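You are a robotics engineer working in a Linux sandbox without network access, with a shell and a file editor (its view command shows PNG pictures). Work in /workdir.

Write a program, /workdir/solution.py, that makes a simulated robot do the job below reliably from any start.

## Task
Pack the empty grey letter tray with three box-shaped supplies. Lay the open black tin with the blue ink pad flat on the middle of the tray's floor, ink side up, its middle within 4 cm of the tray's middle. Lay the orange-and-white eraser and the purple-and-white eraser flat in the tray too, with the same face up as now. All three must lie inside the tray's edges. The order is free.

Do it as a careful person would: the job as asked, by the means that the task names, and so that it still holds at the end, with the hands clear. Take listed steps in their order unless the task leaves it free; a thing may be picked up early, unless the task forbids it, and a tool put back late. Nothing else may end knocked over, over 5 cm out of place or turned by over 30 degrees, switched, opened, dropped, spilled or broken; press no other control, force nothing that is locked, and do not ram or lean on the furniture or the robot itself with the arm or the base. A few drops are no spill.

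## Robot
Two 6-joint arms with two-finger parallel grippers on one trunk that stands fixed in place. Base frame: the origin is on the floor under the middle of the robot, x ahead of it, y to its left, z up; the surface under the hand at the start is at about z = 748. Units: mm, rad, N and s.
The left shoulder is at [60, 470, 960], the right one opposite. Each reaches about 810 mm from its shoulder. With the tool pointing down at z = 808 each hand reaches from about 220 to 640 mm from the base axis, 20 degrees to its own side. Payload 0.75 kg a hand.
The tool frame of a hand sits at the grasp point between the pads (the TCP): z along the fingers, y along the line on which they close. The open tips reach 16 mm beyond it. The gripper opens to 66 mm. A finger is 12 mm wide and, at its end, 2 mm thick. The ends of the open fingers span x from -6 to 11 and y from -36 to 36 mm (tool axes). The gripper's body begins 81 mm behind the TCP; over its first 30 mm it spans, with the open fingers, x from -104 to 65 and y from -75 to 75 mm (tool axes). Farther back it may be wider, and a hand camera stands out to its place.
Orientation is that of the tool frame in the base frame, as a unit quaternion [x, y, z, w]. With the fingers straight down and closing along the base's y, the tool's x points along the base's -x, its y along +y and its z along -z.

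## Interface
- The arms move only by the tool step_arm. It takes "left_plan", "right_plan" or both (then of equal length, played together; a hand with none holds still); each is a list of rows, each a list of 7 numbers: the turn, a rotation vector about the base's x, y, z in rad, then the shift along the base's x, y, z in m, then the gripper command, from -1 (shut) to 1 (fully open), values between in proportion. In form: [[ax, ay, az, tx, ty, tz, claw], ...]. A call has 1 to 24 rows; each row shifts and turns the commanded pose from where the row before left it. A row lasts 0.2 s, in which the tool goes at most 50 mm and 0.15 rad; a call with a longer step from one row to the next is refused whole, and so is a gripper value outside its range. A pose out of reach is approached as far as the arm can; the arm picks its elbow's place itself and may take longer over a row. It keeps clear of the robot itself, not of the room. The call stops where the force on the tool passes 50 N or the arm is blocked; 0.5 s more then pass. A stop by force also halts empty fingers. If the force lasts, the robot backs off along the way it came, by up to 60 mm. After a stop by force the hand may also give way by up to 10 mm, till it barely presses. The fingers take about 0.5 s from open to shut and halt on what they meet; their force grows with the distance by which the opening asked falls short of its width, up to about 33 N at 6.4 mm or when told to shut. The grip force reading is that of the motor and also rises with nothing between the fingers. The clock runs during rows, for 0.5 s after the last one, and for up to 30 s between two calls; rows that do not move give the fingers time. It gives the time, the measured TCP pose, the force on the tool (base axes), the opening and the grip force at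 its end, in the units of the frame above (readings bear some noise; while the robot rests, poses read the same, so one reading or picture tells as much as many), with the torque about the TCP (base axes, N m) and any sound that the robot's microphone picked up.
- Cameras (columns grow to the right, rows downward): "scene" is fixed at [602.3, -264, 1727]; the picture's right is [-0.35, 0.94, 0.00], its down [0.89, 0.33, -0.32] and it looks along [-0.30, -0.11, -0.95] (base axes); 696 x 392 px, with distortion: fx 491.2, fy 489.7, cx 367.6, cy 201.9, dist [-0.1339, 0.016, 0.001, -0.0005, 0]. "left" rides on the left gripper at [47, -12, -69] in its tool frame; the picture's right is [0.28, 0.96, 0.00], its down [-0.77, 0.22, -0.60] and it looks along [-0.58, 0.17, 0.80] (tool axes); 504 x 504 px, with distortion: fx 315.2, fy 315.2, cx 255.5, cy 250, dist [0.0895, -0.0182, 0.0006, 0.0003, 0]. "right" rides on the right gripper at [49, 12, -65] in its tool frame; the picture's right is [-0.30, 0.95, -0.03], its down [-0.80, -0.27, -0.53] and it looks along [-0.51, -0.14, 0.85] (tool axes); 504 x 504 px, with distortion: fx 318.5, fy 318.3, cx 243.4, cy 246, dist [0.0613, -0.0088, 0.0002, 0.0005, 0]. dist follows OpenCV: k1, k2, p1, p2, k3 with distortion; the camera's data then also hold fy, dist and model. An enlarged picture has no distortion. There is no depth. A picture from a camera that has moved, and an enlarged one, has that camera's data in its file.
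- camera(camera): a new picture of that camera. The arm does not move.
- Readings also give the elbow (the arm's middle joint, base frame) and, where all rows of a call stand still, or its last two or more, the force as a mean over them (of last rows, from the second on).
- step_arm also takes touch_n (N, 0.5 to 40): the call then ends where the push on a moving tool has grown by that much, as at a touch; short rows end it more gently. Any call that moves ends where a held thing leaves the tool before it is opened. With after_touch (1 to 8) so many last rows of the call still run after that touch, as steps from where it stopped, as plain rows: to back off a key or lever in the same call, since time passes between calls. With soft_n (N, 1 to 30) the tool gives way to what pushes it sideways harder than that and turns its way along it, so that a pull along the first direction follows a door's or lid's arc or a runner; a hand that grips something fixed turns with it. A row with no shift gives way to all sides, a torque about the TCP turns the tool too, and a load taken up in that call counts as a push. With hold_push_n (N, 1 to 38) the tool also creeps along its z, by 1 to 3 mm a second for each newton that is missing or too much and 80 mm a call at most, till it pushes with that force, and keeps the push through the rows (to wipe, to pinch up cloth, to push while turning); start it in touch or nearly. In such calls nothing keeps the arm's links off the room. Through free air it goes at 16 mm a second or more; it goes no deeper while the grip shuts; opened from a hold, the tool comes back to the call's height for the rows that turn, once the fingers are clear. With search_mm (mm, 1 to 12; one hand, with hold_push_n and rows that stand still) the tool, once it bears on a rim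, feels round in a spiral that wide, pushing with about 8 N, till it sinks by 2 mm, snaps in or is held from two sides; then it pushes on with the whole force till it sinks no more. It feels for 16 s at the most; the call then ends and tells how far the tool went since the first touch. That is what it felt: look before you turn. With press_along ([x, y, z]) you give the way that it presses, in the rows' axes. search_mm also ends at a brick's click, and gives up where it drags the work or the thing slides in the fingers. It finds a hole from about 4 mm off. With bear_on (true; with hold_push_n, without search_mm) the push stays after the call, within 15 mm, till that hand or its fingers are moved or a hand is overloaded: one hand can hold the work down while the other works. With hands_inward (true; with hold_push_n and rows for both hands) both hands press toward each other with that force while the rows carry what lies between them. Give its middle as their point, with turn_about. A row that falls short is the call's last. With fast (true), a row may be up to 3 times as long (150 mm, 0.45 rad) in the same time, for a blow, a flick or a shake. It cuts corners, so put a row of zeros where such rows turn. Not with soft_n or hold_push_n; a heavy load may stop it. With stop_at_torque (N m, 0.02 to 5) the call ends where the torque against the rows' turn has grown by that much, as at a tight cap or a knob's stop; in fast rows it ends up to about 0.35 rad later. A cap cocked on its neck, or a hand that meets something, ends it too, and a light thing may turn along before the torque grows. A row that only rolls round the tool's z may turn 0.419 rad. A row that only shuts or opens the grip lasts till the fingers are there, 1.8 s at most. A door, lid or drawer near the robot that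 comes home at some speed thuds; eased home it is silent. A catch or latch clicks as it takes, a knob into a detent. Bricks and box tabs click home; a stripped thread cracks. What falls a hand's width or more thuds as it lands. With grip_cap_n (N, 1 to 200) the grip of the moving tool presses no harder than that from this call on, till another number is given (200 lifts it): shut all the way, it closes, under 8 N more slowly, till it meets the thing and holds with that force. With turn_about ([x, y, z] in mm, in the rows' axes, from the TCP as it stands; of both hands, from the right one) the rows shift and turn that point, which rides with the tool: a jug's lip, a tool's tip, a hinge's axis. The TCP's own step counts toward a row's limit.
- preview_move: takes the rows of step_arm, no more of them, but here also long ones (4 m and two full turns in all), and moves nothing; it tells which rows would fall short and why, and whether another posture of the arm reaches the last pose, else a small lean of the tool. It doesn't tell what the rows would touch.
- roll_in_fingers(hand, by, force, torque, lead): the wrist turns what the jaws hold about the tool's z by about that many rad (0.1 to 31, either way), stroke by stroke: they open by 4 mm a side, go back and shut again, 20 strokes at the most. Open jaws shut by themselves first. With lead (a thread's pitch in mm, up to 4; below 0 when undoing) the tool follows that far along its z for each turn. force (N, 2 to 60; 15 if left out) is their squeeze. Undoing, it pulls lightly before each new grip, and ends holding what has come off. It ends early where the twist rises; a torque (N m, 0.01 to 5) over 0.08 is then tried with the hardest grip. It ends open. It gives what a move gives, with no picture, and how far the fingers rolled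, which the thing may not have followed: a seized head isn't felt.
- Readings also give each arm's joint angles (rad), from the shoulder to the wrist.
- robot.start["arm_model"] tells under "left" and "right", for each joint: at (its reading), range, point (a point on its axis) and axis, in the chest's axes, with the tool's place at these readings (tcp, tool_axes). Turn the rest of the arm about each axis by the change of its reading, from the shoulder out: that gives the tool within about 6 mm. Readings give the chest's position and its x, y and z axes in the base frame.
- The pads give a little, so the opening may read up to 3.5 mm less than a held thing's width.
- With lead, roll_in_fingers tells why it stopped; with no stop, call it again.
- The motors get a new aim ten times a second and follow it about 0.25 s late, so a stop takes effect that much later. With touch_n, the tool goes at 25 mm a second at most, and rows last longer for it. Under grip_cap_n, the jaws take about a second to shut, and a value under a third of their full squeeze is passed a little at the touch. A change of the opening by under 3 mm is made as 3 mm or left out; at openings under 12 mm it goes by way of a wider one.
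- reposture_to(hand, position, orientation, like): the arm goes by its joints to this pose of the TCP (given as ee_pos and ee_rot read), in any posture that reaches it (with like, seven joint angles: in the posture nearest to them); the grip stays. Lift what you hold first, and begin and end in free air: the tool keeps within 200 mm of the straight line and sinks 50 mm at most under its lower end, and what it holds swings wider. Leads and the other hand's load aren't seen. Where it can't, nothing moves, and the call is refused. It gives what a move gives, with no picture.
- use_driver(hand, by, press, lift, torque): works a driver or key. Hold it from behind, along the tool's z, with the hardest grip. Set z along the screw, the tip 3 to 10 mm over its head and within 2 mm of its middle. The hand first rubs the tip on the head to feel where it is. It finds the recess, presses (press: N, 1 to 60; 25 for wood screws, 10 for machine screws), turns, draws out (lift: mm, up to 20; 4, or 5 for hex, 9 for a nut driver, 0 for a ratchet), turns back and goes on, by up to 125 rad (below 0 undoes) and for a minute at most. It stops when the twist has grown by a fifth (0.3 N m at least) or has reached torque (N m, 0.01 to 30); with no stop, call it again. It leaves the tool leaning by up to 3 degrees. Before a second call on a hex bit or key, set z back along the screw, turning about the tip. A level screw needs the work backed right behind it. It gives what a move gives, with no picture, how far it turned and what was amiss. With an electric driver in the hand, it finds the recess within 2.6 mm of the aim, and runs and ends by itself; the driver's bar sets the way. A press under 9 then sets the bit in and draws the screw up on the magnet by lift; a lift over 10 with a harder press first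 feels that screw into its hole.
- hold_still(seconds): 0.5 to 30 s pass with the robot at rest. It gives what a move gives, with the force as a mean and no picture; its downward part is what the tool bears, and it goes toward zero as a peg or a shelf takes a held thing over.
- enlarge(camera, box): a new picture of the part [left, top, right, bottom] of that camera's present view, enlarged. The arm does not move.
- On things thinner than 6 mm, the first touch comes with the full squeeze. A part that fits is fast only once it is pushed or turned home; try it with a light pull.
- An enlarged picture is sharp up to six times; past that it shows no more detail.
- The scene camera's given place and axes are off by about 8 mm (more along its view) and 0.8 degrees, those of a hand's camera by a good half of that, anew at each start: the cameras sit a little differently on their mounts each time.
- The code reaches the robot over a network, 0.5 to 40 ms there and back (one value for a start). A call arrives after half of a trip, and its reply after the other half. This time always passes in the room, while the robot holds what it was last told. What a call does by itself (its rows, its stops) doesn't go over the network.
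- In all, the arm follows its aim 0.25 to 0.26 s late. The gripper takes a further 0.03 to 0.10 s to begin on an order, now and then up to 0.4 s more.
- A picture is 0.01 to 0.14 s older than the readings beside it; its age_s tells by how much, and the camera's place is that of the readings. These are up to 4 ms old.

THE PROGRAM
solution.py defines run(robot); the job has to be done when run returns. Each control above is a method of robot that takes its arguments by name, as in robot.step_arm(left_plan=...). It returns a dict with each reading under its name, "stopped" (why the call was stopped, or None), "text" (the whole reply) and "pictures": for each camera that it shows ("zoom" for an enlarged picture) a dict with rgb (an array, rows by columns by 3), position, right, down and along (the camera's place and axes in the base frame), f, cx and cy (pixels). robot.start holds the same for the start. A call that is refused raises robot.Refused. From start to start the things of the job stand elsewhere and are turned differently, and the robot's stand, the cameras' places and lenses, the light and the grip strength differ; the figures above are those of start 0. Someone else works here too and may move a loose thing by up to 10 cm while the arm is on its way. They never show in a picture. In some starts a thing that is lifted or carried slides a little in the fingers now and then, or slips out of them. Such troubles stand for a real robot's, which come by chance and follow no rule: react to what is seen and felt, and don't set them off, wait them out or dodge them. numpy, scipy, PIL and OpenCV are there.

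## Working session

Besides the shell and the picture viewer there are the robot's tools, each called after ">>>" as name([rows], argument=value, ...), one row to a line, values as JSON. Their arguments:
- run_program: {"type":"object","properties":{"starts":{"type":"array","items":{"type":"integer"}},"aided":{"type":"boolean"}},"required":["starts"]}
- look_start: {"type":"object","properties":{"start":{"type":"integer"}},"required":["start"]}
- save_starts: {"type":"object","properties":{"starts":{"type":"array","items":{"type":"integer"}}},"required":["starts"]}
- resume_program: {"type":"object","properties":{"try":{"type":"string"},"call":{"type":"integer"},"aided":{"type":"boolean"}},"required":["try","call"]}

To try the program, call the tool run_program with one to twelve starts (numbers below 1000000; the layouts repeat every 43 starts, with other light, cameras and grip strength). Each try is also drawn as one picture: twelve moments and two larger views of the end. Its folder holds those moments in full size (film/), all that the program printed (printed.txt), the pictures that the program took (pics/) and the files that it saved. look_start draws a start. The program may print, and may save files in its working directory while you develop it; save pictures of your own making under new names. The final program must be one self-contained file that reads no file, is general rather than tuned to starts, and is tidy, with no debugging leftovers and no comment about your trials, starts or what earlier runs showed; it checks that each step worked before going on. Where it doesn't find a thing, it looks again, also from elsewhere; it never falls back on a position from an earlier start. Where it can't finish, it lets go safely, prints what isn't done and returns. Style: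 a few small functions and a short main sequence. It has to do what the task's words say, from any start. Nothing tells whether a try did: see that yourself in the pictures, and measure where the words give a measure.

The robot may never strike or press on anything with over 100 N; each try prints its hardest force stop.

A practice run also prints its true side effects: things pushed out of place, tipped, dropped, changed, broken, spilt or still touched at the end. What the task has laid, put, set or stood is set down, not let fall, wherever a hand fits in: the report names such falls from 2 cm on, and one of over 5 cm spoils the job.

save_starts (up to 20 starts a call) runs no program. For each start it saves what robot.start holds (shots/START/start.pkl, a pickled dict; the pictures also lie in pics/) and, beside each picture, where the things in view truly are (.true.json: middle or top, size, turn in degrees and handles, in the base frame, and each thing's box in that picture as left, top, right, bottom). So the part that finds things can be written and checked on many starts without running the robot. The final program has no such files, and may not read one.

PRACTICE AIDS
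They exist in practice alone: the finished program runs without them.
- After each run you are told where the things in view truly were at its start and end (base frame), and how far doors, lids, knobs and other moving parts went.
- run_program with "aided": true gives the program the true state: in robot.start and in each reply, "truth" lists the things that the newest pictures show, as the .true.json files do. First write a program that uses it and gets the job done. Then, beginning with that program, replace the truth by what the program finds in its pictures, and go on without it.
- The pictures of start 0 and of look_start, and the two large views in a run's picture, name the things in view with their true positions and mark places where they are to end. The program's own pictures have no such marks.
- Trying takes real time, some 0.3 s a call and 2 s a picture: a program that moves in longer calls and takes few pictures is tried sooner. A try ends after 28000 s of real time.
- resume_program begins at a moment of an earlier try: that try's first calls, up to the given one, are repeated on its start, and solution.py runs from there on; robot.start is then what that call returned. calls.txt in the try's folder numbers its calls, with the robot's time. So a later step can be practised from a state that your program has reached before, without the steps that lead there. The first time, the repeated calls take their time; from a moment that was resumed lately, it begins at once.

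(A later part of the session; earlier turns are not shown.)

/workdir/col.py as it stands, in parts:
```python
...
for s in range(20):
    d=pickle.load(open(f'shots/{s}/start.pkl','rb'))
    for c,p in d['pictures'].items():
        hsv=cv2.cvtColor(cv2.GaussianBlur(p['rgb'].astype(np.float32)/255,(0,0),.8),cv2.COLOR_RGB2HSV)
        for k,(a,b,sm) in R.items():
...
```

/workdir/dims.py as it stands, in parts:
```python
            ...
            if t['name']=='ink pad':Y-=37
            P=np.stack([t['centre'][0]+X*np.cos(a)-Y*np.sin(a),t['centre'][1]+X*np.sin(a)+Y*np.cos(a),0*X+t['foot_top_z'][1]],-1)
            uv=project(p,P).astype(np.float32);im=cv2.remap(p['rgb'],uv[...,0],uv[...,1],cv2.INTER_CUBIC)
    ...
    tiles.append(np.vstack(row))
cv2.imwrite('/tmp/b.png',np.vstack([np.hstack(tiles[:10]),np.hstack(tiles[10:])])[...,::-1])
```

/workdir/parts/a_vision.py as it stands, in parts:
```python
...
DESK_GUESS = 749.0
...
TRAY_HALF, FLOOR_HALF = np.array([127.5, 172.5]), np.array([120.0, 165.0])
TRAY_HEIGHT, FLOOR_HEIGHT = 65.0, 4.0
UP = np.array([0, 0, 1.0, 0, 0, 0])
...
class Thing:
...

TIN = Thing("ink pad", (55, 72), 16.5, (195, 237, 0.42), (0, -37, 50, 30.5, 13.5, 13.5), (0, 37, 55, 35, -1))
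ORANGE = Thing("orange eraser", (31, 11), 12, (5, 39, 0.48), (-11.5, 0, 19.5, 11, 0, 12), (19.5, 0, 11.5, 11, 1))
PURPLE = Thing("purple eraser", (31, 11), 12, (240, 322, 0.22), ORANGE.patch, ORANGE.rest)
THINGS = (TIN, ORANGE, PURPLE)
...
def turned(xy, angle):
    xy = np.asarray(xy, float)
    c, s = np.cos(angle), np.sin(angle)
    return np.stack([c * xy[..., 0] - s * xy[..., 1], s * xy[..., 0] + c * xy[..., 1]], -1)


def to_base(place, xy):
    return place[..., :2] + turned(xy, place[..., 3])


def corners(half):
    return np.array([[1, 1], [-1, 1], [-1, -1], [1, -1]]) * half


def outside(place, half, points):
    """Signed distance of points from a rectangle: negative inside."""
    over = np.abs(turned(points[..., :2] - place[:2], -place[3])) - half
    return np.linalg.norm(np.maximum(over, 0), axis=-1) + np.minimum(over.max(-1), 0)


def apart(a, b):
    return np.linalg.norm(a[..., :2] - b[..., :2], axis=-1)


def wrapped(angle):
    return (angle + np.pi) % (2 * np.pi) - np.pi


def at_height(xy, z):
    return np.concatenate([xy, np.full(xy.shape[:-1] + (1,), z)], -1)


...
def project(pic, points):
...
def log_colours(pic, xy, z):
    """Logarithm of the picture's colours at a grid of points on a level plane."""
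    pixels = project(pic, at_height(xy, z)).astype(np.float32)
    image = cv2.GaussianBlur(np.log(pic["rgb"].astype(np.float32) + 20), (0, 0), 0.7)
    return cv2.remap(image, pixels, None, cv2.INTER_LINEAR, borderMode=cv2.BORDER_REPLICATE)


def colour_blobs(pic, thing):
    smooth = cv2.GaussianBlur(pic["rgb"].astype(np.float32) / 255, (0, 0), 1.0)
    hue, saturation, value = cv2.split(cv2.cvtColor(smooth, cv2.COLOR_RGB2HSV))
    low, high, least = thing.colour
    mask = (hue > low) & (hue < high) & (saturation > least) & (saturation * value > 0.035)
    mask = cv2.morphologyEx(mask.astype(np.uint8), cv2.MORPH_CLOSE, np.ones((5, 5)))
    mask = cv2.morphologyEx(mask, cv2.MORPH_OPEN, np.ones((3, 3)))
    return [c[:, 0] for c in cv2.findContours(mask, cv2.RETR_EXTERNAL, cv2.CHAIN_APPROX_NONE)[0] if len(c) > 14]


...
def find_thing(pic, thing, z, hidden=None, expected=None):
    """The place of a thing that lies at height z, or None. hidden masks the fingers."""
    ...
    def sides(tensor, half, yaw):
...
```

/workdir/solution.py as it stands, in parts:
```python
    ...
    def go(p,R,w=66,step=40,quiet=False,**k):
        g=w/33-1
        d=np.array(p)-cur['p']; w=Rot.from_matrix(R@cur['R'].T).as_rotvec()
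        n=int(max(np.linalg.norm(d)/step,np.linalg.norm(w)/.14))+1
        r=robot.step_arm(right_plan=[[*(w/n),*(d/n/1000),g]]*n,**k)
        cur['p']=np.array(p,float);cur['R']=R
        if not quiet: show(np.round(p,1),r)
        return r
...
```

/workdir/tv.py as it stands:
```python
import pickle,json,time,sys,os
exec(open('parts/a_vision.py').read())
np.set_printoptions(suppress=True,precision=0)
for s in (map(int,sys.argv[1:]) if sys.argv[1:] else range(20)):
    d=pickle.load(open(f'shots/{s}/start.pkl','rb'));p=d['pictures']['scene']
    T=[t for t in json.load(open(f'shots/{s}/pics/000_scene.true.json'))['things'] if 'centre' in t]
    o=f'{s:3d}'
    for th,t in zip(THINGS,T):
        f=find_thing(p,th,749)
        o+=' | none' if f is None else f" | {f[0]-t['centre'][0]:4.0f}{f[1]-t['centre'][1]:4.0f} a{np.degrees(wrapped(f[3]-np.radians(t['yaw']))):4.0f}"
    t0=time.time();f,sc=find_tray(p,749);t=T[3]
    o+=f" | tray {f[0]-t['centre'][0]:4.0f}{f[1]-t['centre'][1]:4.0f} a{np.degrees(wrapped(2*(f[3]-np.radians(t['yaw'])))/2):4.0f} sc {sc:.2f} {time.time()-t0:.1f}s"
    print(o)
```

```bash
cd /workdir; python3 - <<'E'
s=open('parts/a_vision.py').read()
s=s.replace('''    hue, saturation, value = cv2.split(cv2.cvtColor(smooth, cv2.COLOR_RGB2HSV))
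''','''    light = smooth.min(-1)
    cast = np.median(smooth[light >= np.percentile(light, 75)], axis=0) / [1, 0.99, 0.96]
    hue, saturation, value = cv2.split(cv2.cvtColor((smooth * cast.mean() / cast).astype(np.float32), cv2.COLOR_RGB2HSV))
''')
open('parts/a_vision.py','w').write(s)
c=open('col.py').read()
c=c.replace("hsv=cv2.cvtColor(cv2.GaussianBlur(p['rgb'].astype(np.float32)/255,(0,0),.8),cv2.COLOR_RGB2HSV)","sm=cv2.GaussianBlur(p['rgb'].astype(np.float32)/255,(0,0),1);li=sm.min(-1);ca=np.median(sm[li>=np.percentile(li,75)],0)/[1,.99,.96];hsv=cv2.cvtColor((sm*ca.mean()/ca).astype(np.float32),cv2.COLOR_RGB2HSV)").replace('.27)','.22)')
open('col.py','w').write(c)
E
python3 -c "
import numpy as np; np.set_printoptions(suppress=True); exec(open('col.py').read())"; python3 tv.py
```

```text
blue 38
[[ 217.17  217.35  221.8   226.01  226.49]
 [   0.49    0.61    0.66    0.71    0.74]
 [   0.29    0.3     0.36    0.47    0.62]
 [  96.68  925.66 6485.36 7156.41 7452.16]]
    [218.86   0.63   0.3   96.68] (6, 'right', array([ 373., -261.]))
    [ 221.88    0.63    0.31 2881.37] (8, 'scene', array([ 280., -282.]))
    [ 220.42    0.57    0.39 1451.26] (16, 'scene', array([ 330., -356.]))
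    [220.77   0.49   0.34 212.45] (16, 'scene', array([ 377., -360.]))
    [ 224.5     0.64    0.31 1051.52] (19, 'scene', array([ 417., -334.]))
orange 39
[[  15.6    17.07   20.9    27.19   28.68]
 [   0.53    0.56    0.68    0.8     0.85]
 [   0.42    0.45    0.53    0.66    0.74]
 [ 282.21  407.85  764.12 1000.37 1081.73]]
    [ 17.08   0.57   0.53 310.23] (5, 'right', array([ 622., -279.]))
    [ 17.     0.56   0.53 282.21] (5, 'right', array([ 623., -267.]))
purple 38
[[ 256.98  258.6   264.59  269.21  271.12]
 [   0.27    0.3     0.38    0.48    0.5 ]
 [   0.21    0.28    0.37    0.47    0.61]
 [ 125.94  387.36  846.57 1031.42 1237.91]]
    [260.97   0.41   0.21 125.94] (14, 'right', array([648., -78.]))
    [262.83   0.47   0.46 421.81] (18, 'left', array([347., 224.]))
    [264.66   0.48   0.36 192.15] (19, 'left', array([322., 297.]))
  0 |  -26 -13 a  -0 |  -24 -14 a   0 |  -19  -9 a   0 | tray  -18 -10 a  -1 sc 0.81 0.5s
  1 |    7  38 a   0 |    5  40 a  -2 |    2  48 a  -1 | tray   29  41 a  -1 sc 0.62 0.4s
  2 |   31  -6 a   1 |   30  -5 a   4 |   21   0 a   2 | tray   26   0 a   2 sc 0.68 0.4s
  3 |   -6  -7 a  -0 | none |   -3  -5 a  -1 | tray   -1  -4 a  -1 sc 0.81 0.5s
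  4 | none |   -8  -4 a  -0 |   -5  -7 a   1 | tray  -10  -8 a   0 sc 0.80 0.5s
  5 |   10   9 a   1 |   17   8 a   3 |   12  10 a  -2 | tray   10  14 a  -1 sc 0.54 0.4s
  6 |    3  -2 a   0 |    1  -4 a  -2 |   -2  -4 a   4 | tray   -4  -3 a   1 sc 0.82 0.4s
  7 |   -3   5 a   0 |   -1   6 a  -2 |   -3  14 a   3 | tray   -6   9 a  -0 sc 0.87 0.4s
  8 |   21  15 a -98 |  -16  -8 a  -5 |  -11 -10 a   0 | tray   -5 -10 a  -0 sc 0.65 0.4s
  9 |    4 -22 a  -2 |    3 -19 a  -4 |    3 -22 a  -2 | tray   -4 -22 a   0 sc 0.82 0.4s
 10 |   -4 -20 a   1 |   -1 -21 a  -5 |   -4  -9 a   1 | tray    0 -12 a  -1 sc 0.66 0.4s
 11 |   -6  14 a   0 |   -2  18 a   5 |   -3  19 a   6 | tray   -4  15 a   1 sc 0.72 0.4s
 12 |    1  15 a   1 |   -3  15 a  -2 |  -10  13 a   2 | tray  -12  16 a   0 sc 0.72 0.5s
 13 |   -6 -21 a  -0 |   -7 -18 a  -5 |    3 -34 a 178 | tray   -8 -14 a   0 sc 0.76 0.4s
 14 |   -3  -9 a   0 |   -9   2 a   2 |   -2  -5 a  -1 | tray  -10   0 a   0 sc 0.66 0.4s
 15 |  -21 -18 a   1 |  -31 -22 a  -2 |  -24 -17 a   3 | tray  -22 -18 a   1 sc 0.69 0.4s
 16 | none |    5 -18 a   2 |    4 -21 a   0 | tray    4 -13 a  -0 sc 0.75 0.4s
 17 |   14  -7 a   2 |    2  -5 a   3 |   15  -4 a   1 | tray    4  -4 a   1 sc 0.86 0.5s
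 18 |    4   3 a  -0 |    5   4 a   4 |   11  -2 a  -1 | tray    6  -5 a  -1 sc 0.63 0.5s
 19 | none |   12  -4 a  -0 |   16   6 a  -2 | tray   16   6 a  -1 sc 0.68 0.5s
```

```bash
cd /workdir; sed -i 's/(195, 237, 0.42)/(205, 238, 0.42)/; s/(5, 39, 0.48)/(6, 38, 0.40)/; s/(240, 322, 0.22)/(243, 295, 0.22)/' parts/a_vision.py; cat > plat.py <<'E'
import pickle,json
exec(open('parts/a_vision.py').read())
rows=[]
for z in (793,813,833):
  ims=[]
  for s in (0,1,3,4,6,9,12,14,17,18,5,2):
    d=pickle.load(open(f'shots/{s}/start.pkl','rb'));p=d['pictures']['scene']
    T=[t for t in json.load(open(f'shots/{s}/pics/000_scene.true.json'))['things'] if 'centre' in t]
    e=[find_thing(p,th,t['foot_top_z'][0]) for th,t in zip(THINGS,T)]
    dx=np.median([f[0]-t['centre'][0] for f,t in zip(e,T) if f is not None])
    g=np.stack(np.mgrid[260:120:-.5,-330:-210:1.],-1)+[dx*.93,0]
    im=np.exp(log_colours(p,g,z))-20;im=np.clip(im*2.5,0,255).astype(np.uint8)
    for x in range(130,260,10): cv2.line(im,(0,(260-x)*2),(8,(260-x)*2),(255,0,0)); cv2.putText(im,str(x),(10,(260-x)*2+3),0,.3,(255,255,0))
    cv2.putText(im,f"{s} z{z} cx{p['position'][0]:.0f}",(2,10),0,.35,(0,255,0))
    ims.append(im)
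  rows.append(np.hstack(ims))
cv2.imwrite('/tmp/b.png',np.vstack(rows)[...,::-1])
E
python3 plat.py
```

```text
(no output)
```

View /tmp/b.png

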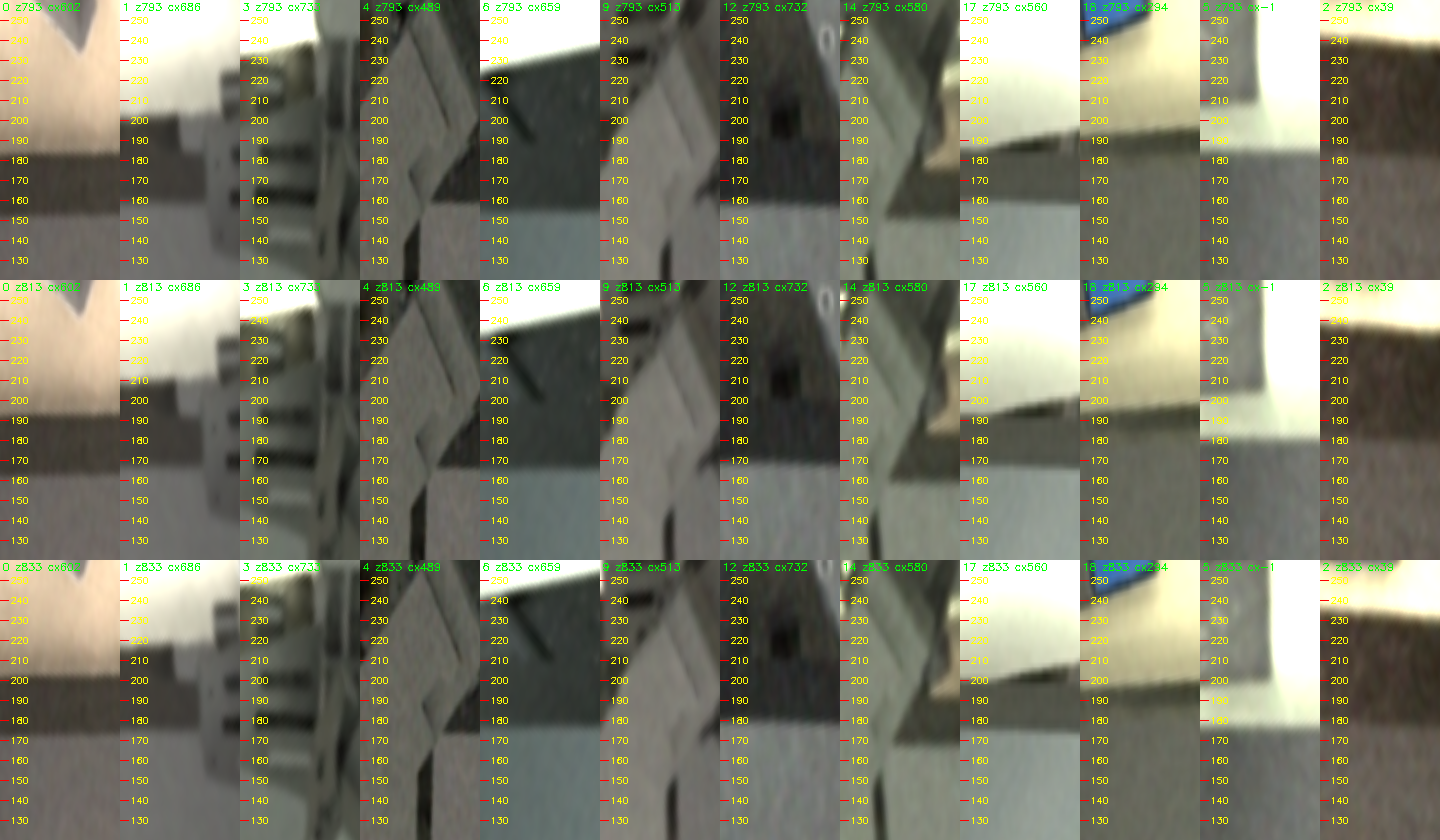

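```bash
cd /workdir; cat > parts/b_arm.py <<'E'


# ---------------------------------------------------------------- the arms

UPPER_ARM, FOREARM, HAND_LENGTH, TIP = 306.0, 300.0, 216.0, 16.0
FULLY_OPEN = 66.0
STAND = (np.zeros(4), np.array([178.0, 660.0]), 835.0)      # place, half sizes and top of the robot's own plate


class Retry(Exception):
    """A step did not work; look again and start afresh."""


def tool_turn(pose):
    return Rotation.from_euler("ZXY", np.stack([pose[..., 3], pose[..., 5], np.pi - pose[..., 4]], -1))


def tool_axis(pose):
    return tool_turn(pose).apply([0, 0, 1])


def finger_points(opening, side, backs):
    """Points on a tapered finger's edges, in tool axes from between the fingertips."""
    return np.array([[x * min(5 + 0.39 * back, 31), side * (opening / 2 + y * min(3 + 0.38 * back, 28)), -back]
                     for back in backs for x in (-1, 1) for y in (0, 1)])


def hand_points(poses, opening):
    """Points on the hand's outside, for each pose: fingers, then rail and cameras."""
    fingers = [finger_points(opening, side, (0, 16, 32, 48, 62, 76))[1::2] for side in (-1, 1)]
    body = [[x, side * y, -back] for side in (-1, 1)
            for x, y, back in ((35, 77, 97), (-35, 77, 97), (62, 24, 76), (-104, 28, 97), (-125, 28, 135))]
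    local = np.vstack(fingers + [body])
    return poses[:, None, :3] + local @ tool_turn(poses).as_matrix().transpose(0, 2, 1)


class Arm:
    def __init__(self, robot, side):
        self.robot, self.side, self.reply = robot, side, robot.start
        self.shoulder = np.add(robot.start["arm_model"][side]["point"][1], robot.start["chest position"])
        self.opening = FULLY_OPEN
        self.aim = self.pose()

    def reading(self, name):
        return np.array(self.reply[f"{self.side}_{name}"], float)

    def bearing(self, points):
        return np.arctan2(points[..., 1] - self.shoulder[1], points[..., 0] - self.shoulder[0])

    def unwound(self, poses):
        """The same poses, with the yaw counted the way that the wrist can turn."""
        bearing = self.to_polar(poses)[..., 0]
        return np.concatenate([poses[..., :3], (bearing + wrapped(poses[..., 3] - bearing))[..., None], poses[..., 4:]], -1)

    def pose(self):
        turn = Rotation.from_quat(self.reading("ee_rot"))
        yaw, roll, flip = turn.as_euler("ZXY")
        return self.unwound(np.r_[self.reading("ee_pos") + turn.apply([0, 0, TIP]), yaw, wrapped(np.pi - flip), roll])

    def to_polar(self, poses):
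        """Poses with the wrist's bearing and distance from the shoulder in place of x and y."""
        wrist = poses[..., :3] - HAND_LENGTH * tool_axis(poses)
        return np.concatenate([np.stack([self.bearing(wrist), apart(wrist, self.shoulder)], -1), poses[..., 2:]], -1)

    def from_polar(self, polar):
        wrist = self.shoulder[:2] + turned([1, 0], polar[..., 0]) * polar[..., 1:2]
        return np.concatenate([wrist + HAND_LENGTH * tool_axis(polar)[..., :2], polar[..., 2:]], -1)

    def strain(self, poses):
        """How awkward each pose is for the joints; infinite where it can't be held safely."""
        wrist = poses[:, :3] - HAND_LENGTH * tool_axis(poses) - self.shoulder
        radius, reach = np.hypot(wrist[:, 0], wrist[:, 1]), np.linalg.norm(wrist, axis=1)
        dip = np.arccos(np.clip((reach ** 2 + FOREARM ** 2 - UPPER_ARM ** 2) / (2 * reach * FOREARM), -1, 1))
        forearm = Rotation.from_euler("ZY", np.c_[np.arctan2(wrist[:, 1], wrist[:, 0]), dip - np.arctan2(wrist[:, 2], radius)])
        m = (forearm.inv() * tool_turn(poses)).as_matrix()
        twist, bend, spin = np.arctan2(m[:, 1, 2], -m[:, 2, 2]), np.arccos(m[:, 0, 2]), np.arctan2(m[:, 0, 1], -m[:, 0, 0])
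        safe = (reach < 586) & (radius > 165) & (bend > 0.28) & (bend < 2.0) & (abs(twist) < 1.2) & (abs(spin) < 2.75)
        cost = ((np.maximum(reach - 545, 0) / 20) ** 2 + (np.maximum(0.55 - bend, 0) / 0.2) ** 2
                + 0.5 * twist ** 2 + 0.03 * spin ** 4)
        return np.where(safe, cost, np.inf)

    def send(self, rows):
        grip = 2 * self.opening / FULLY_OPEN - 1
        for first in range(0, len(rows), 24):
            plan = [[*map(float, row), float(grip)] for row in rows[first:first + 24]]
            self.reply = self.robot.step_arm(**{f"{self.side}_plan": plan})
            if self.reply["stopped"] or "out of reach" in self.reply["text"]:
                self.aim = self.pose()
                raise Retry(self.reply["stopped"] or "a pose was out of reach")

    def move(self, goal, pace=1.0):
        """Go to a pose, easing in and out; the wrist swings round the shoulder."""
        ends = self.to_polar(np.array([self.aim, goal]))
        for count in range(1, 200):
            share = np.linspace(0, 1, count + 1)[:, None]
            path = self.from_polar(ends[0] + share * share * (3 - 2 * share) * (ends[1] - ends[0]))
            turns = (tool_turn(path[1:]) * tool_turn(path[:-1]).inv()).as_rotvec()
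            shifts = np.diff(path[:, :3] - TIP * tool_axis(path), axis=0)
            if max(np.linalg.norm(shifts, axis=1).max() / 46, np.linalg.norm(turns, axis=1).max() / 0.145) <= pace:
                break
        self.send(np.c_[turns, shifts / 1000])
        self.aim = np.array(goal, float)

    def grip(self, opening):
        self.opening = opening
        self.send(np.zeros((1, 6)))

    def rise_to(self, z, pace=0.6):
        """Rise till the readings show that height: going up, the joints trail far behind."""
        for _ in range(3):
            short = z - self.pose()[2]
            if short < 5:
                break
            self.move(self.aim + UP * short, pace)

    def touch_down(self, goal, slack):
        """Lower over the goal till the hand bears lightly on something, within slack of its height."""
        self.move(np.r_[self.aim[:2], goal[2] + slack, self.aim[3:]], 0.4)
        lags, pushes = [], []
        while self.pose()[2] > goal[2] - slack - 8:
            lags.append(self.pose()[2] - self.aim[2])
            pushes.append(self.reading("ft_force")[2])
            stall, push = lags[-1] - min(lags[-4:]), pushes[-1] - min(pushes[-4:])
            if stall > 4 or (stall > 1.5 and push > 9) or lags[-1] > 18:
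                return self.pose()[2] - goal[2]
            drift = np.clip(0.4 * (goal[:2] - self.pose()[:2]), -1.5, 1.5) * (stall < 1.5)
            self.move(self.aim + np.r_[drift, -2.5, 0, 0, 0])
        raise Retry("nothing was felt under the hand")

    def swing(self, goal):
        """With the hand high and the arm drawn in, turn to a bearing and attitude (a polar pose)."""
        for polar in (self.to_polar(self.aim), goal):
            tucked = self.from_polar(np.r_[polar[0], 270, DESK_GUESS + 210, polar[3], 0, 0])
            if not np.allclose(tucked, self.aim, atol=0.02):
                self.move(tucked)

    def park(self):
        aside = 0.6 * np.sign(self.shoulder[1])
        self.swing(np.array([aside, 0, 0, aside, 0, 0]))

    def look(self):
        """A picture from the hand's camera, and a mask of where its fingers are."""
        pic = self.robot.camera(camera=self.side)["pictures"][self.side]
        pose, mask = self.pose(), np.zeros(pic["rgb"].shape[:2], np.uint8)
        for side in (-1, 1):
            points = pose[:3] + tool_turn(pose).apply(finger_points(self.reading("gripper_width"), side, (0, 30, 60)))
            cv2.fillConvexPoly(mask, cv2.convexHull(project(pic, points).astype(np.int32)), 1)
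        return pic, cv2.dilate(mask, np.ones((41, 41)))
E
cat > parts/c_plan.py <<'E'


# ---------------------------------------------------------------- what is known of the desk

HOVER = 108.0       # fingertip height over the desk at which a held thing clears the tray's rim


class World:
    def __init__(self, robot):
        self.robot = robot
        self.arms = [Arm(robot, "left"), Arm(robot, "right")]
        self.desk, self.desk_doubt = DESK_GUESS, 14.0
        self.offset = np.zeros(2)           # what the scene camera's positions are off by
        self.tray = None
        self.places = dict.fromkeys(THINGS)
        self.sighting = None                # thing, its place by the scene camera, its place by a hand's
        self.set_down = set()
        self.failed = []                    # grasp poses that did not work

    def scene(self, around=None):
        """A scene picture, or an enlarged one round a place."""
        if around is None:
            pic = self.robot.camera(camera="scene")["pictures"]["scene"]
        else:
            pic = self.robot.start["pictures"]["scene"]
            size = np.array(pic["rgb"].shape[1::-1])
            middle = np.clip(project(pic, around[:3] - [*self.offset, 0]), size / 8, size * 7 / 8)
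            box = [int(v) for v in (*(middle - size / 8), *(middle + size / 8))]
            pic = self.robot.enlarge(camera="scene", box=box)["pictures"]["zoom"]
        return {**pic, "position": pic["position"] + [*self.offset, 0]}

    def shift(self, by):
        self.offset += by
        for place in (self.tray, *self.places.values()):
            if place is not None:
                place[:2] += by

    def level(self, desk):
        for place in (self.tray, *self.places.values()):
            if place is not None:
                place[2] += desk - self.desk
        self.desk, self.desk_doubt = desk, 6.0

    def survey(self):
        """Move the arms aside and find the tray and the things with the scene camera."""
        for arm in self.arms:
            arm.park()
        pic = self.scene()
        tray, fit = find_tray(pic, self.desk)
        if fit < 0.4:
            raise Retry("the tray was not found")
        self.tray = tray
        for thing in THINGS:
            place = find_thing(pic, thing, self.desk)
            if place is not None:
                z = self.desk + FLOOR_HEIGHT * (outside(tray, TRAY_HALF, place) < 0)
                closer = find_thing(self.scene(place), thing, z)
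                place = place if closer is None else closer
            self.places[thing] = place
        self.reconcile()

    def reconcile(self):
        """A thing that a hand saw elsewhere, though it has not moved, shows the scene camera's error."""
        if self.sighting:
            thing, by_scene, by_hand = self.sighting
            now, self.sighting = self.places[thing], None
            if now is not None and apart(now, by_scene) < 8:
                self.shift(to_base(by_hand, thing.patch[:2]) - to_base(now, thing.patch[:2]))

    def is_packed(self, thing):
        place = self.places[thing]
        if place is None or thing not in self.set_down:
            return False
        inside = outside(self.tray, FLOOR_HALF, to_base(place, corners(thing.half))).max() < 0
        return inside and (thing is not TIN or apart(place, self.tray) < 27)

    def crowding(self, points, thing, in_tray):
        """Cost of each set of points for coming near the tray's walls, the stand or another thing."""
        blocks = [(*STAND, 1), (self.tray, FLOOR_HALF if in_tray else TRAY_HALF, self.desk + TRAY_HEIGHT, -1 if in_tray else 1)]
        blocks += [(place, other.half, place[2] + other.height, 1)
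                   for other, place in self.places.items() if other is not thing and place is not None]
        cost = 0
        for place, half, top, sign in blocks:
            beside, above = sign * outside(place, half, points), points[..., 2] - top
            gap = np.hypot(np.maximum(beside, 0), np.maximum(above, 0)) + np.minimum(np.maximum(beside, above), 0)
            cost = cost + (np.maximum(24 - gap.min(1), 0) / 7) ** 2
        return cost

    def exposure(self, points):
        """Cost of each set of points for reaching out beyond the things, where furniture may stand."""
        known = [*to_base(self.tray, corners(TRAY_HALF)), *(arm.shoulder[:2] for arm in self.arms),
                 *(place[:2] for place in self.places.values() if place is not None)]
        ways = turned([1, 0], np.radians(np.arange(-75, 76, 15))).T
        beyond = ((points[..., :2] @ ways).max(1) - (known @ ways).max(0)).max(1)
        return (np.maximum(beyond - 75, 0) / 20) ** 2


# ---------------------------------------------------------------- planning

@dataclass
class Plan:
    arm: Arm
    grasp: np.ndarray       # the fingertips' pose in the thing's own frame
    opening: float
    target: np.ndarray      # the thing's place in the tray's frame


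def grasp_choices(thing):
    """Rows of a grasp (a pose in the thing's frame), the fingers' opening and a cost."""
    pitches = np.radians([-24, -16, -8, 0, 8, 16, 22, 28, 34, 40])
    rows = []
    if thing is TIN:        # wider than the gripper opens: pinch the wall between pad and lid
        for along, yaw, pitch in product((-30, -15, 0, 15, 30), (0, np.pi), pitches):
            rows.append([along, -3, 13.5, yaw, pitch, 0, 34, (along / 16) ** 2 + (pitch / 0.2) ** 2])
    else:
        for along, flip, skew, pitch, roll, opening in product(
                (-16, -4), (0, np.pi), (-0.44, -0.22, 0, 0.22, 0.44), pitches, np.arange(-3, 4) * 0.11, (38, 52)):
            cost = (along / 14) ** 2 + (skew / 0.15) ** 2 + (pitch / 0.3) ** 2 + (roll / 0.1) ** 2 + (52 - opening) / 8
            rows.append([along, 0, opening / 2 * abs(np.sin(roll)), flip + skew, pitch, roll, opening, cost])
    rows = np.array(rows)
    rows[:, 2] += 5 * abs(np.sin(rows[:, 4]))
    return rows


def placed(place, local):
    """Poses or places given in the frame of a place, in the base frame."""
    xy = to_base(place, local[..., :2])
    rest = np.broadcast_to(local[..., 4:], xy.shape[:-1] + local[..., 4:].shape[-1:])
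    return np.concatenate([xy, place[..., 2:4] + local[..., 2:4], rest], -1)


def as_held(grasp):
    """A lifted thing squares up with the pads, so that the grasp's roll is gone."""
    return np.r_[grasp[:2], grasp[2] - 12 * abs(np.sin(grasp[5])), grasp[3:5], 0]


def pose_cost(world, arm, thing, poses, opening, in_tray):
    high = poses + UP * (world.desk + HOVER + 20 - poses[:, 2:3])
    cost = np.maximum(arm.strain(poses), arm.strain(high))
    able = np.isfinite(cost)
    if able.any():
        points = hand_points(poses[able], opening)
        body_height = points[:, -10:, 2].min(1) - world.desk
        cost[able] += world.crowding(points, thing, in_tray) + world.exposure(points) + (np.maximum(30 - body_height, 0) / 5) ** 2
    return cost


def target_choices(world, thing):
    """Free places for a thing, in the tray's frame, and their costs."""
    spans = (np.arange(-60, 61, 10), np.arange(-100, 101, 10)) if thing is TIN else (np.arange(-90, 91, 15), np.arange(-135, 136, 15))
    targets = np.array(list(product(*spans, [FLOOR_HEIGHT], np.radians(np.arange(0, 360, 15)))))
    rim = np.array(list(product((-1, 0, 1), repeat=2))) * np.add(thing.half, 8)
    outline = to_base(placed(world.tray, targets)[:, None], rim)
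    cost = world.crowding(at_height(outline, world.desk - 100), thing, True)
    if thing is TIN:
        off_middle = np.hypot(targets[:, 0], targets[:, 1])
        cost += np.minimum((off_middle / 8) ** 2, 20 + off_middle / 10)
    keep = cost < cost.min() + 40
    return targets[keep], cost[keep]


def make_plan(world, thing):
    """The arm, grasp and target that together leave the most room to spare."""
    place, choices = world.places[thing], grasp_choices(thing)
    in_tray = outside(world.tray, TRAY_HALF, place) < 0
    picks = []
    for arm, opening in product(world.arms, np.unique(choices[:, 6])):
        rows = choices[choices[:, 6] == opening]
        poses = placed(place, rows[:, :6])
        costs = rows[:, 7] + pose_cost(world, arm, thing, poses, opening, in_tray)
        for bad in world.failed:
            costs += 4 * np.exp(-(apart(poses, bad) / 20) ** 2 - (wrapped(poses[:, 3:] - bad[3:]) ** 2).sum(1) / 0.05)
        picks += [(cost, arm, row) for cost, row in zip(costs, rows)]
    targets, target_costs = target_choices(world, thing)
    best, least = None, 90.0
    for cost, arm, row in sorted(picks, key=lambda pick: pick[0])[:120]:
        if cost + target_costs.min() >= least:
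            break
        poses = arm.unwound(placed(placed(world.tray, targets), as_held(row[:6])))
        start = arm.unwound(placed(place, row[:6]))
        totals = (cost + target_costs + pose_cost(world, arm, thing, poses, row[6], True)
                  + 0.4 * abs(poses[:, 3] - start[3]) + apart(poses, start) / 150)
        if totals.min() < least:
            best, least = Plan(arm, row[:6], row[6], targets[totals.argmin()]), totals.min()
    if best is None:
        raise Retry("no safe grasp is within reach")
    return best
E
cat > parts/d_job.py <<'E'


# ---------------------------------------------------------------- the steps

def sight(world, arm, thing):
    """Where the hand's camera sees the thing now."""
    pic, fingers = arm.look()
    expected = world.places[thing]
    place = find_thing(pic, thing, expected[2], fingers, expected)
    if place is None:
        raise Retry("it is not under the hand")
    return place


def confirm(world, arm, thing):
    """Correct the known places by the hand's camera; a large difference calls for a new survey."""
    expected, place = world.places[thing], sight(world, arm, thing)
    if apart(place, expected) > 22 or abs(wrapped(place[3] - expected[3])) > 0.3:
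        world.sighting = (thing, expected, place)
        raise Retry("it is not where it was expected")
    world.shift(place[:2] - expected[:2])
    expected[3] = place[3]


def search(world, thing):
    """Look for a thing with the hands' cameras, from several sides."""
    for bearing, radius in ((0.5, 270), (0.95, 300), (0.0, 270), (0.9, 480)):
        for arm in world.arms:
            inward = -bearing * np.sign(arm.shoulder[1])
            view = np.array([inward, radius, DESK_GUESS + 210, inward, 0, 0])
            arm.swing(view)
            arm.move(arm.from_polar(view))
            pic, fingers = arm.look()
            arm.park()
            world.places[thing] = find_thing(pic, thing, world.desk, fingers)
            if world.places[thing] is not None:
                return
    raise Retry("it was not found")


def approach(world, thing, plan):
    """Bring the open fingers down round the thing, looking at it on the way."""
    arm = plan.arm

    def over(height):
        pose = arm.unwound(placed(world.places[thing], plan.grasp))
        return pose if height is None else pose + UP * (world.desk + height - pose[2])

    view = over(HOVER + 10)
    view[:2] -= 50 * tool_axis(view)[:2]
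    arm.swing(arm.to_polar(view))
    arm.move(view)
    confirm(world, arm, thing)
    arm.move(over(HOVER))
    arm.opening = plan.opening
    arm.move(over(thing.height + 22 + world.desk_doubt), 0.5)
    confirm(world, arm, thing)
    for _ in range(3):
        goal = over(None)
        arm.move(np.r_[arm.aim[:2] + goal[:2] - arm.pose()[:2], arm.aim[2] - 3, goal[3:]])
        above = arm.touch_down(goal, world.desk_doubt)
        world.places[thing][2] += above
        confirm(world, arm, thing)
        along, across = turned((over(None) - arm.pose())[:2], -goal[3])
        if abs(along) < 10 and abs(across) < 7:
            world.places[thing][2] -= above
            world.level(world.desk + above)
            return
        world.places[thing][2] -= above
        arm.rise_to(goal[2] + 40)
    raise Retry("the fingers did not come down round it")


def check_held(arm, thing):
    least, most = (0.8, 12) if thing is TIN else (16, 36)
    if not least < arm.reading("gripper_width") < most:
        raise Retry("it is not in the fingers")


def lift(world, thing, plan):
    """Shut the fingers and raise the thing above the tray's rim."""
    arm, place = plan.arm, world.places[thing]
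    plan.grasp[0] = turned(arm.pose()[:2] - place[:2], -place[3])[0]
    world.set_down.discard(thing)
    arm.grip(0)
    check_held(arm, thing)
    under_stand = STAND[1][0] + 25 - to_base(place, corners(thing.half))[:, 0].min()
    if under_stand > 0:
        arm.move(np.r_[arm.aim[0] + under_stand, arm.aim[1], arm.pose()[2] + 6, arm.aim[3:]], 0.3)
    arm.rise_to(world.desk + HOVER - 6)
    check_held(arm, thing)


def lay(world, thing, plan):
    """Carry the thing over its target, lower it till it rests and let go."""
    arm = plan.arm
    goal = arm.unwound(placed(placed(world.tray, plan.target), as_held(plan.grasp)))
    arm.move(goal + UP * (world.desk + HOVER - goal[2]), 0.8)
    check_held(arm, thing)
    arm.move(goal + UP * 30, 0.5)
    check_held(arm, thing)
    arm.move(arm.aim + np.r_[goal[:2] - arm.pose()[:2], -3, 0, 0, 0])
    arm.touch_down(goal, 8)
    check_held(arm, thing)
    arm.grip(plan.opening)
    world.set_down.add(thing)


def withdraw(world, arm):
    """Set down what may still be held, and rise clear."""
    for _ in range(3):
        try:
            if arm.opening == 0:
                if arm.reading("gripper_width") > 0.8:
                    pose = arm.pose()
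                    arm.touch_down(pose + UP * (world.desk - pose[2]), pose[2] - world.desk)
                arm.grip(min(arm.reading("gripper_width") + 20, FULLY_OPEN))
            arm.rise_to(world.desk + HOVER)
            arm.opening = FULLY_OPEN
            return
        except Retry as trouble:
            print(f"withdrawing the {arm.side} hand: {trouble}")


def pack(world, thing):
    if world.places[thing] is None:
        search(world, thing)
    plan = make_plan(world, thing)
    try:
        approach(world, thing, plan)
        lift(world, thing, plan)
        lay(world, thing, plan)
    finally:
        withdraw(world, plan.arm)


def run(robot):
    world, tries = World(robot), dict.fromkeys(THINGS, 0)
    for _ in range(24):
        try:
            world.survey()
            waiting = [thing for thing in THINGS if not world.is_packed(thing) and tries[thing] < 7]
            if not waiting:
                break
            tries[waiting[0]] += 1
            print(f"packing the {waiting[0].name}")
            pack(world, waiting[0])
        except (Retry, robot.Refused) as trouble:
            print(f"looking again: {trouble}")
    missing = [thing.name for thing in THINGS if not world.is_packed(thing)]
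    print("not done: " + ", ".join(missing) if missing else "all three lie in the tray")
E
cat > parts/z_dev.py <<'E'


# ================= development logging
import pickle, time
np.set_printoptions(suppress=True, precision=1, linewidth=200)
USE_TRUTH = False
_truth = {}
_W = {}
def _note(r):
    T = [t for t in (r.get('truth') or []) if 'centre' in t]
    er = [t for t in T if t['name'] == 'eraser']
    for t in T:
        if t['name'] in ('ink pad', 'out tray'): _truth[t['name']] = t
    if len(er) == 2: _truth['orange eraser'], _truth['purple eraser'] = er
    elif er and 'orange eraser' in _truth:
        _truth[min(('orange eraser', 'purple eraser'), key=lambda n: np.linalg.norm(np.subtract(_truth[n]['centre'], er[0]['centre'])) - (60 if n == _W.get('name') else 0))] = er[0]
def _t(name):
    t = _truth.get(name)
    return f"{t['centre']} y{t['yaw']} t{t['tilt']}" if t else ''
class _Robot:
    def __init__(s, r): s.r = r; s.start = r.start; s.Refused = r.Refused; s.n = 0; _note(r.start)
    def __getattr__(s, k):
        def f(**a):
            r = getattr(s.r, k)(**a); s.n += 1; _note(r); return r
        return f
_find = find_thing
def find_thing(pic, thing, z, hidden=None, expected=None):
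    p = _find(pic, thing, z, hidden, expected); t = _truth.get(thing.name)
    e = '' if p is None or not t else f"err {p[:2]-t['centre'][:2]} {np.degrees(wrapped(p[3]-np.radians(t['yaw']))):.0f}deg dz {z-t['foot_top_z'][0]:.0f} tilt {t['tilt']}"
    if hidden is not None or 'dist' not in pic or p is None:
        print(f"  [{_W['r'].n}] see {'hand' if hidden is not None else 'scene'} {thing.name} {p} {e}")
    if hidden is not None: pickle.dump((pic, thing.name, z, hidden, expected, t), open(f"look_{_W['r'].n:03d}.pkl", 'wb'))
    if USE_TRUTH and t: return np.array([*t['centre'][:2], z, np.radians(t['yaw'])])
    return p
_ftray = find_tray
def find_tray(pic, desk, *a):
    p, sc = _ftray(pic, desk, *a); t = _truth.get('out tray')
    print(f"  [{_W['r'].n}] see tray {p} {sc:.2f}", '' if not t or p is None else f"err {p[:2]-t['centre'][:2]}")
    if USE_TRUTH and t: return np.array([*t['centre'][:2], desk, np.radians(t['yaw'])]), 1
    return p, sc
_plan = make_plan
def make_plan(world, thing):
    t0 = time.time(); _W['name'] = thing.name; p = _plan(world, thing)
    print(f"  PLAN {thing.name} {p.arm.side} at {p.grasp[:3]} ypr {np.degrees(p.grasp[3:])} open {p.opening} target {p.target[:2]} {np.degrees(p.target[3]):.0f} ({time.time()-t0:.1f}s)")
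    return p
_send = Arm.send
def _s(a, rows):
    try: _send(a, rows)
    finally:
        p = a.pose()
        open('moves.txt', 'a').write(f"[{_W['r'].n}] t{a.reply['clock']} {a.side} n{len(rows)} d{np.sum(rows,0)[3:]*1000} -> {p[:3]} {np.degrees(p[3:])} F{a.reading('ft_force')} w{a.reading('gripper_width')}/{a.opening} g{a.reading('grip_force')} {a.reply['stopped'] or ''} {[l for l in a.reply['text'].splitlines() if not l.startswith(('left_','right_','chest','clock')) and 'joints allow' not in l]}\n")
Arm.send = _s
_td = Arm.touch_down
def _t2(a, goal, *s):
    h = _td(a, goal, *s); print(f"  [{_W['r'].n}] touch {h:.1f} at {a.pose()[:3]} off {(a.pose()-goal)[:2]} lag {a.pose()[2]-a.aim[2]:.1f} F {a.reading('ft_force')}"); return h
Arm.touch_down = _t2
_ch = check_held
def check_held(arm, thing):
    if _truth: arm.robot.camera(camera=arm.side)
    print(f"  [{_W['r'].n}] held? w {arm.reading('gripper_width')} tip {arm.pose()[:3]} {_t(thing.name)}"); _ch(arm, thing)
_run = run
def run(robot):
    _W['r'] = _Robot(robot); _run(_W['r'])
E
cat > build.sh <<'E'
#!/bin/bash
cd /workdir
cat parts/a_vision.py parts/b_arm.py parts/c_plan.py parts/d_job.py > solution.py
[ "$1" = dev ] && cat parts/z_dev.py >> solution.py
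[ "$1" = truth ] && sed 's/USE_TRUTH = False/USE_TRUTH = True/' parts/z_dev.py >> solution.py
true
E
chmod +x build.sh; ./build.sh
cat > tp.py <<'E'
import pickle,json,time,sys,os
exec(''.join(open(f'parts/{n}.py').read() for n in('a_vision','b_arm','c_plan','d_job')))
np.set_printoptions(suppress=True,precision=0)
class R: pass
for s in sorted(map(int,os.listdir('shots'))):
    r=R();r.start=pickle.load(open(f'shots/{s}/start.pkl','rb'))
    T=[t for t in json.load(open(f'shots/{s}/pics/000_scene.true.json'))['things'] if 'centre' in t]
    w=World(r);pl=lambda t:np.array([*t['centre'][:2],t['foot_top_z'][0],np.radians(t['yaw'])])
    w.tray=pl(T[3]);w.desk=w.tray[2]
    for th,t in zip(THINGS,T): w.places[th]=pl(t)
    o=f'{s:2d}'
    for th in THINGS:
        t0=time.time()
        try: p=make_plan(w,th)
        except Retry as e: o+=' | NONE';continue
        a=p.arm.unwound(placed(w.places[th],p.grasp));b=p.arm.unwound(placed(placed(w.tray,p.target),as_held(p.grasp)))
        ca=pose_cost(w,p.arm,th,a[None],p.opening,False)[0];cb=pose_cost(w,p.arm,th,b[None],p.opening,True)[0]
        o+=f" | {p.arm.side[0]} x{p.grasp[0]:.0f} s{np.degrees(wrapped(2*p.grasp[3])/2):.0f} p{np.degrees(p.grasp[4]):.0f} r{np.degrees(p.grasp[5]):.0f} o{p.opening:.0f} t{p.target[0]:.0f},{p.target[1]:.0f} dy{np.degrees(b[3]-a[3]):.0f} c{ca:.0f},{cb:.0f} {time.time()-t0:.1f}s"
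        w.places[th]=placed(w.tray,p.target)
    print(o)
E
python3 tp.py
```

```text
 0 | r x0 s0 p-8 r0 o34 t0,0 dy2 c0,0 0.4s | r x-4 s0 p0 r0 o38 t60,-105 dy35 c2,3 4.9s | r x-4 s-13 p-8 r-6 o38 t-60,105 dy-106 c6,3 6.2s
 1 | r x0 s0 p0 r0 o34 t0,0 dy-6 c0,0 0.6s | r x-4 s0 p22 r0 o52 t60,-105 dy-53 c0,3 6.1s | l x-16 s-13 p0 r0 o38 t-60,105 dy50 c1,2 4.6s
 2 | r x15 s0 p8 r0 o34 t0,0 dy48 c1,2 0.7s | r x-4 s0 p0 r0 o38 t60,-105 dy-49 c1,3 4.8s | l x-4 s0 p0 r0 o38 t-60,-105 dy50 c1,2 4.3s
 3 | r x-15 s0 p16 r0 o34 t0,0 dy-13 c1,2 1.4s | l x-4 s0 p-8 r0 o38 t60,105 dy247 c0,6 3.5s | r x-4 s0 p0 r-19 o38 t-60,105 dy-95 c2,2 4.4s
 4 | r x-15 s0 p28 r0 o34 t10,-50 dy30 c2,4 1.0s | l x-4 s0 p8 r-6 o38 t-45,60 dy-2 c4,0 0.2s | r x-4 s0 p16 r-6 o38 t75,-135 dy47 c4,21 3.2s
 5 | r x-15 s0 p16 r0 o34 t0,0 dy-58 c1,1 1.4s | r x-4 s0 p-8 r0 o38 t60,105 dy-82 c2,3 4.7s | l x-4 s0 p0 r0 o38 t60,-105 dy11 c0,3 3.9s
 6 | r x15 s0 p8 r0 o34 t0,0 dy13 c0,2 0.7s | l x-4 s0 p8 r-6 o38 t-60,-105 dy161 c1,4 5.6s | r x-4 s-13 p28 r-6 o38 t15,120 dy-14 c5,8 4.5s
 7 | r x0 s0 p8 r0 o34 t0,0 dy-21 c1,0 0.7s | r x-4 s0 p8 r0 o38 t-60,-105 dy55 c1,4 5.4s | l x-4 s0 p28 r0 o38 t30,-120 dy-62 c2,23 3.4s
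 8 | r x-15 s0 p22 r0 o34 t0,0 dy-49 c1,1 1.1s | r x-4 s0 p0 r-19 o38 t60,-105 dy7 c8,3 4.3s | l x-4 s0 p0 r-6 o38 t-60,-105 dy29 c1,2 5.5s
 9 | r x0 s0 p34 r0 o34 t0,0 dy102 c1,4 1.8s | l x-4 s0 p0 r0 o38 t-60,-105 dy-17 c0,3 5.0s | r x-4 s0 p22 r-6 o38 t30,-120 dy12 c3,13 3.7s
10 | r x15 s0 p-24 r0 o34 t0,0 dy188 c0,2 0.6s | r x-4 s0 p0 r0 o52 t45,-105 dy97 c0,1 4.4s | l x-4 s0 p22 r-6 o38 t-60,105 dy128 c1,1 5.2s
11 | r x0 s0 p0 r0 o34 t0,0 dy-11 c0,1 0.6s | r x-4 s-13 p34 r0 o38 t75,105 dy-43 c1,4 5.2s | l x-16 s0 p22 r-6 o38 t0,-120 dy30 c1,7 3.9s
12 | r x0 s0 p28 r0 o34 t0,0 dy-26 c6,3 0.2s | r x-4 s13 p28 r13 o38 t15,-120 dy81 c7,12 3.8s | l x-4 s0 p0 r-13 o38 t-75,-105 dy-91 c6,3 5.2s
13 | r x0 s0 p0 r0 o34 t0,0 dy3 c0,1 0.6s | r x-4 s0 p0 r0 o38 t-60,105 dy-11 c1,3 5.4s | l x-4 s0 p8 r6 o38 t60,105 dy-47 c1,7 3.4s
14 | r x0 s0 p8 r0 o34 t0,0 dy-17 c1,0 0.6s | l x-4 s0 p8 r0 o38 t-30,105 dy23 c0,2 4.5s | r x-4 s13 p34 r19 o52 t60,-105 dy-47 c4,3 0.8s
15 | r x0 s0 p8 r0 o34 t0,0 dy5 c0,0 0.6s | l x-4 s0 p0 r0 o38 t-60,-105 dy9 c0,2 5.0s | r x-4 s13 p22 r13 o52 t60,105 dy43 c3,4 5.1s
16 | r x-15 s0 p8 r0 o34 t0,0 dy-31 c1,2 1.3s | l x-4 s0 p0 r0 o38 t-60,-105 dy28 c0,2 5.6s | r x-4 s0 p0 r0 o38 t60,105 dy27 c0,2 4.7s
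17 | r x0 s0 p8 r0 o34 t0,0 dy69 c0,1 0.7s | l x-4 s0 p-8 r0 o38 t-60,-105 dy124 c0,3 3.6s | r x-4 s0 p-8 r0 o38 t60,-90 dy-15 c1,5 4.7s
18 | r x0 s0 p16 r0 o34 t0,0 dy50 c2,1 1.2s | r x-4 s0 p-8 r0 o38 t-60,90 dy-8 c0,4 4.6s | l x-4 s0 p8 r0 o52 t60,120 dy42 c0,13 3.0s
19 | r x-15 s0 p22 r0 o34 t0,0 dy76 c1,3 1.4s | r x-4 s0 p0 r0 o38 t60,-105 dy50 c0,5 3.9s | l x-4 s13 p-8 r-13 o38 t-60,-105 dy85 c1,2 2.8s
```

```bash
cd /workdir; python3 - <<'E'
s=open('parts/c_plan.py').read()
s=s.replace('''    keep = cost < cost.min() + 40
''','''    spots = to_base(world.tray, corners(FLOOR_HALF - 58))
    for other, place in world.places.items():       # leave each waiting eraser the corner nearest to its arm
        if other not in (thing, TIN) and place is not None and not world.is_packed(other):
            shoulder = min((arm.shoulder for arm in world.arms), key=lambda point: apart(point, place))
            room = outside(placed(world.tray, targets), thing.half, spots[apart(spots, shoulder).argmin()])
            cost += np.minimum((np.maximum(55 - room, 0) / 14) ** 2, 8)
    keep = cost < cost.min() + (40 if thing is TIN else 10)
''')
s=s.replace('''key=lambda pick: pick[0])[:120]:
        if cost + target_costs.min() >= least:
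            break
''','''key=lambda pick: pick[0])[:100]:
        hopeful = cost + target_costs < least
        targets, target_costs = targets[hopeful], target_costs[hopeful]
        if not len(targets):
            break
''')
s=s.replace("poses, row[6], True)","poses, RELEASE, True)")
s=s.replace("clears the tray's rim\n","clears the tray's rim\nRELEASE = 38.0      # opening at which a thing is let go\n")
open('parts/c_plan.py','w').write(s)
s=open('parts/a_vision.py').read()
s=s.replace("turned(points[..., :2] - place[:2], -place[3])","turned(points[..., :2] - place[..., :2], -place[..., 3])")
open('parts/a_vision.py','w').write(s)
s=open('parts/d_job.py').read()
s=s.replace("arm.grip(plan.opening)","arm.grip(RELEASE)")
open('parts/d_job.py','w').write(s)
E
sed -i 's/b\[None\],p.opening/b[None],RELEASE/; s/w.places\[th\]=placed(w.tray,p.target)/w.places[th]=placed(w.tray,p.target);w.set_down.add(th)/' tp.py; python3 tp.py | awk '{print}' | grep -E '^ ?(3|4|6|7|9|12|18) '; ./build.sh truth
```

```text
 3 | r x-15 s0 p16 r0 o34 t0,0 dy-13 c1,2 0.2s | l x-4 s0 p-8 r0 o52 t60,105 dy247 c0,6 0.7s | r x-4 s0 p0 r-19 o52 t-60,105 dy-95 c2,2 0.3s
 4 | r x-15 s0 p28 r0 o34 t10,-40 dy30 c2,5 0.8s | l x-4 s0 p8 r-6 o38 t-45,75 dy-2 c4,0 0.1s | r x-4 s0 p22 r-6 o52 t75,-135 dy32 c1,25 0.5s
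 6 | r x15 s0 p8 r0 o34 t0,0 dy-2 c0,2 0.1s | l x-4 s0 p16 r0 o52 t-60,105 dy71 c0,5 0.5s | r x-16 s0 p0 r-19 o52 t45,-105 dy16 c3,4 0.6s
 7 | r x0 s0 p8 r0 o34 t0,0 dy-21 c1,0 0.1s | r x-16 s0 p0 r-6 o52 t60,-105 dy-35 c1,2 0.5s | l x-4 s13 p-8 r-6 o52 t-60,-105 dy103 c1,4 0.5s
 9 | r x0 s0 p34 r0 o34 t0,0 dy102 c1,4 0.8s | l x-4 s0 p0 r0 o52 t-60,-105 dy-17 c0,3 0.3s | r x-4 s0 p22 r-6 o52 t30,-120 dy12 c3,13 0.7s
12 | r x0 s0 p28 r0 o34 t0,0 dy-41 c6,3 0.1s | r x-4 s0 p22 r13 o38 t75,-75 dy-24 c10,12 0.7s | l x-4 s0 p-8 r-13 o38 t-45,-105 dy59 c6,5 0.2s
18 | r x0 s0 p16 r0 o34 t0,0 dy50 c2,1 0.1s | r x-4 s0 p-8 r0 o52 t-60,90 dy-8 c0,4 0.4s | l x-16 s-13 p8 r0 o52 t75,105 dy57 c0,11 0.6s
```

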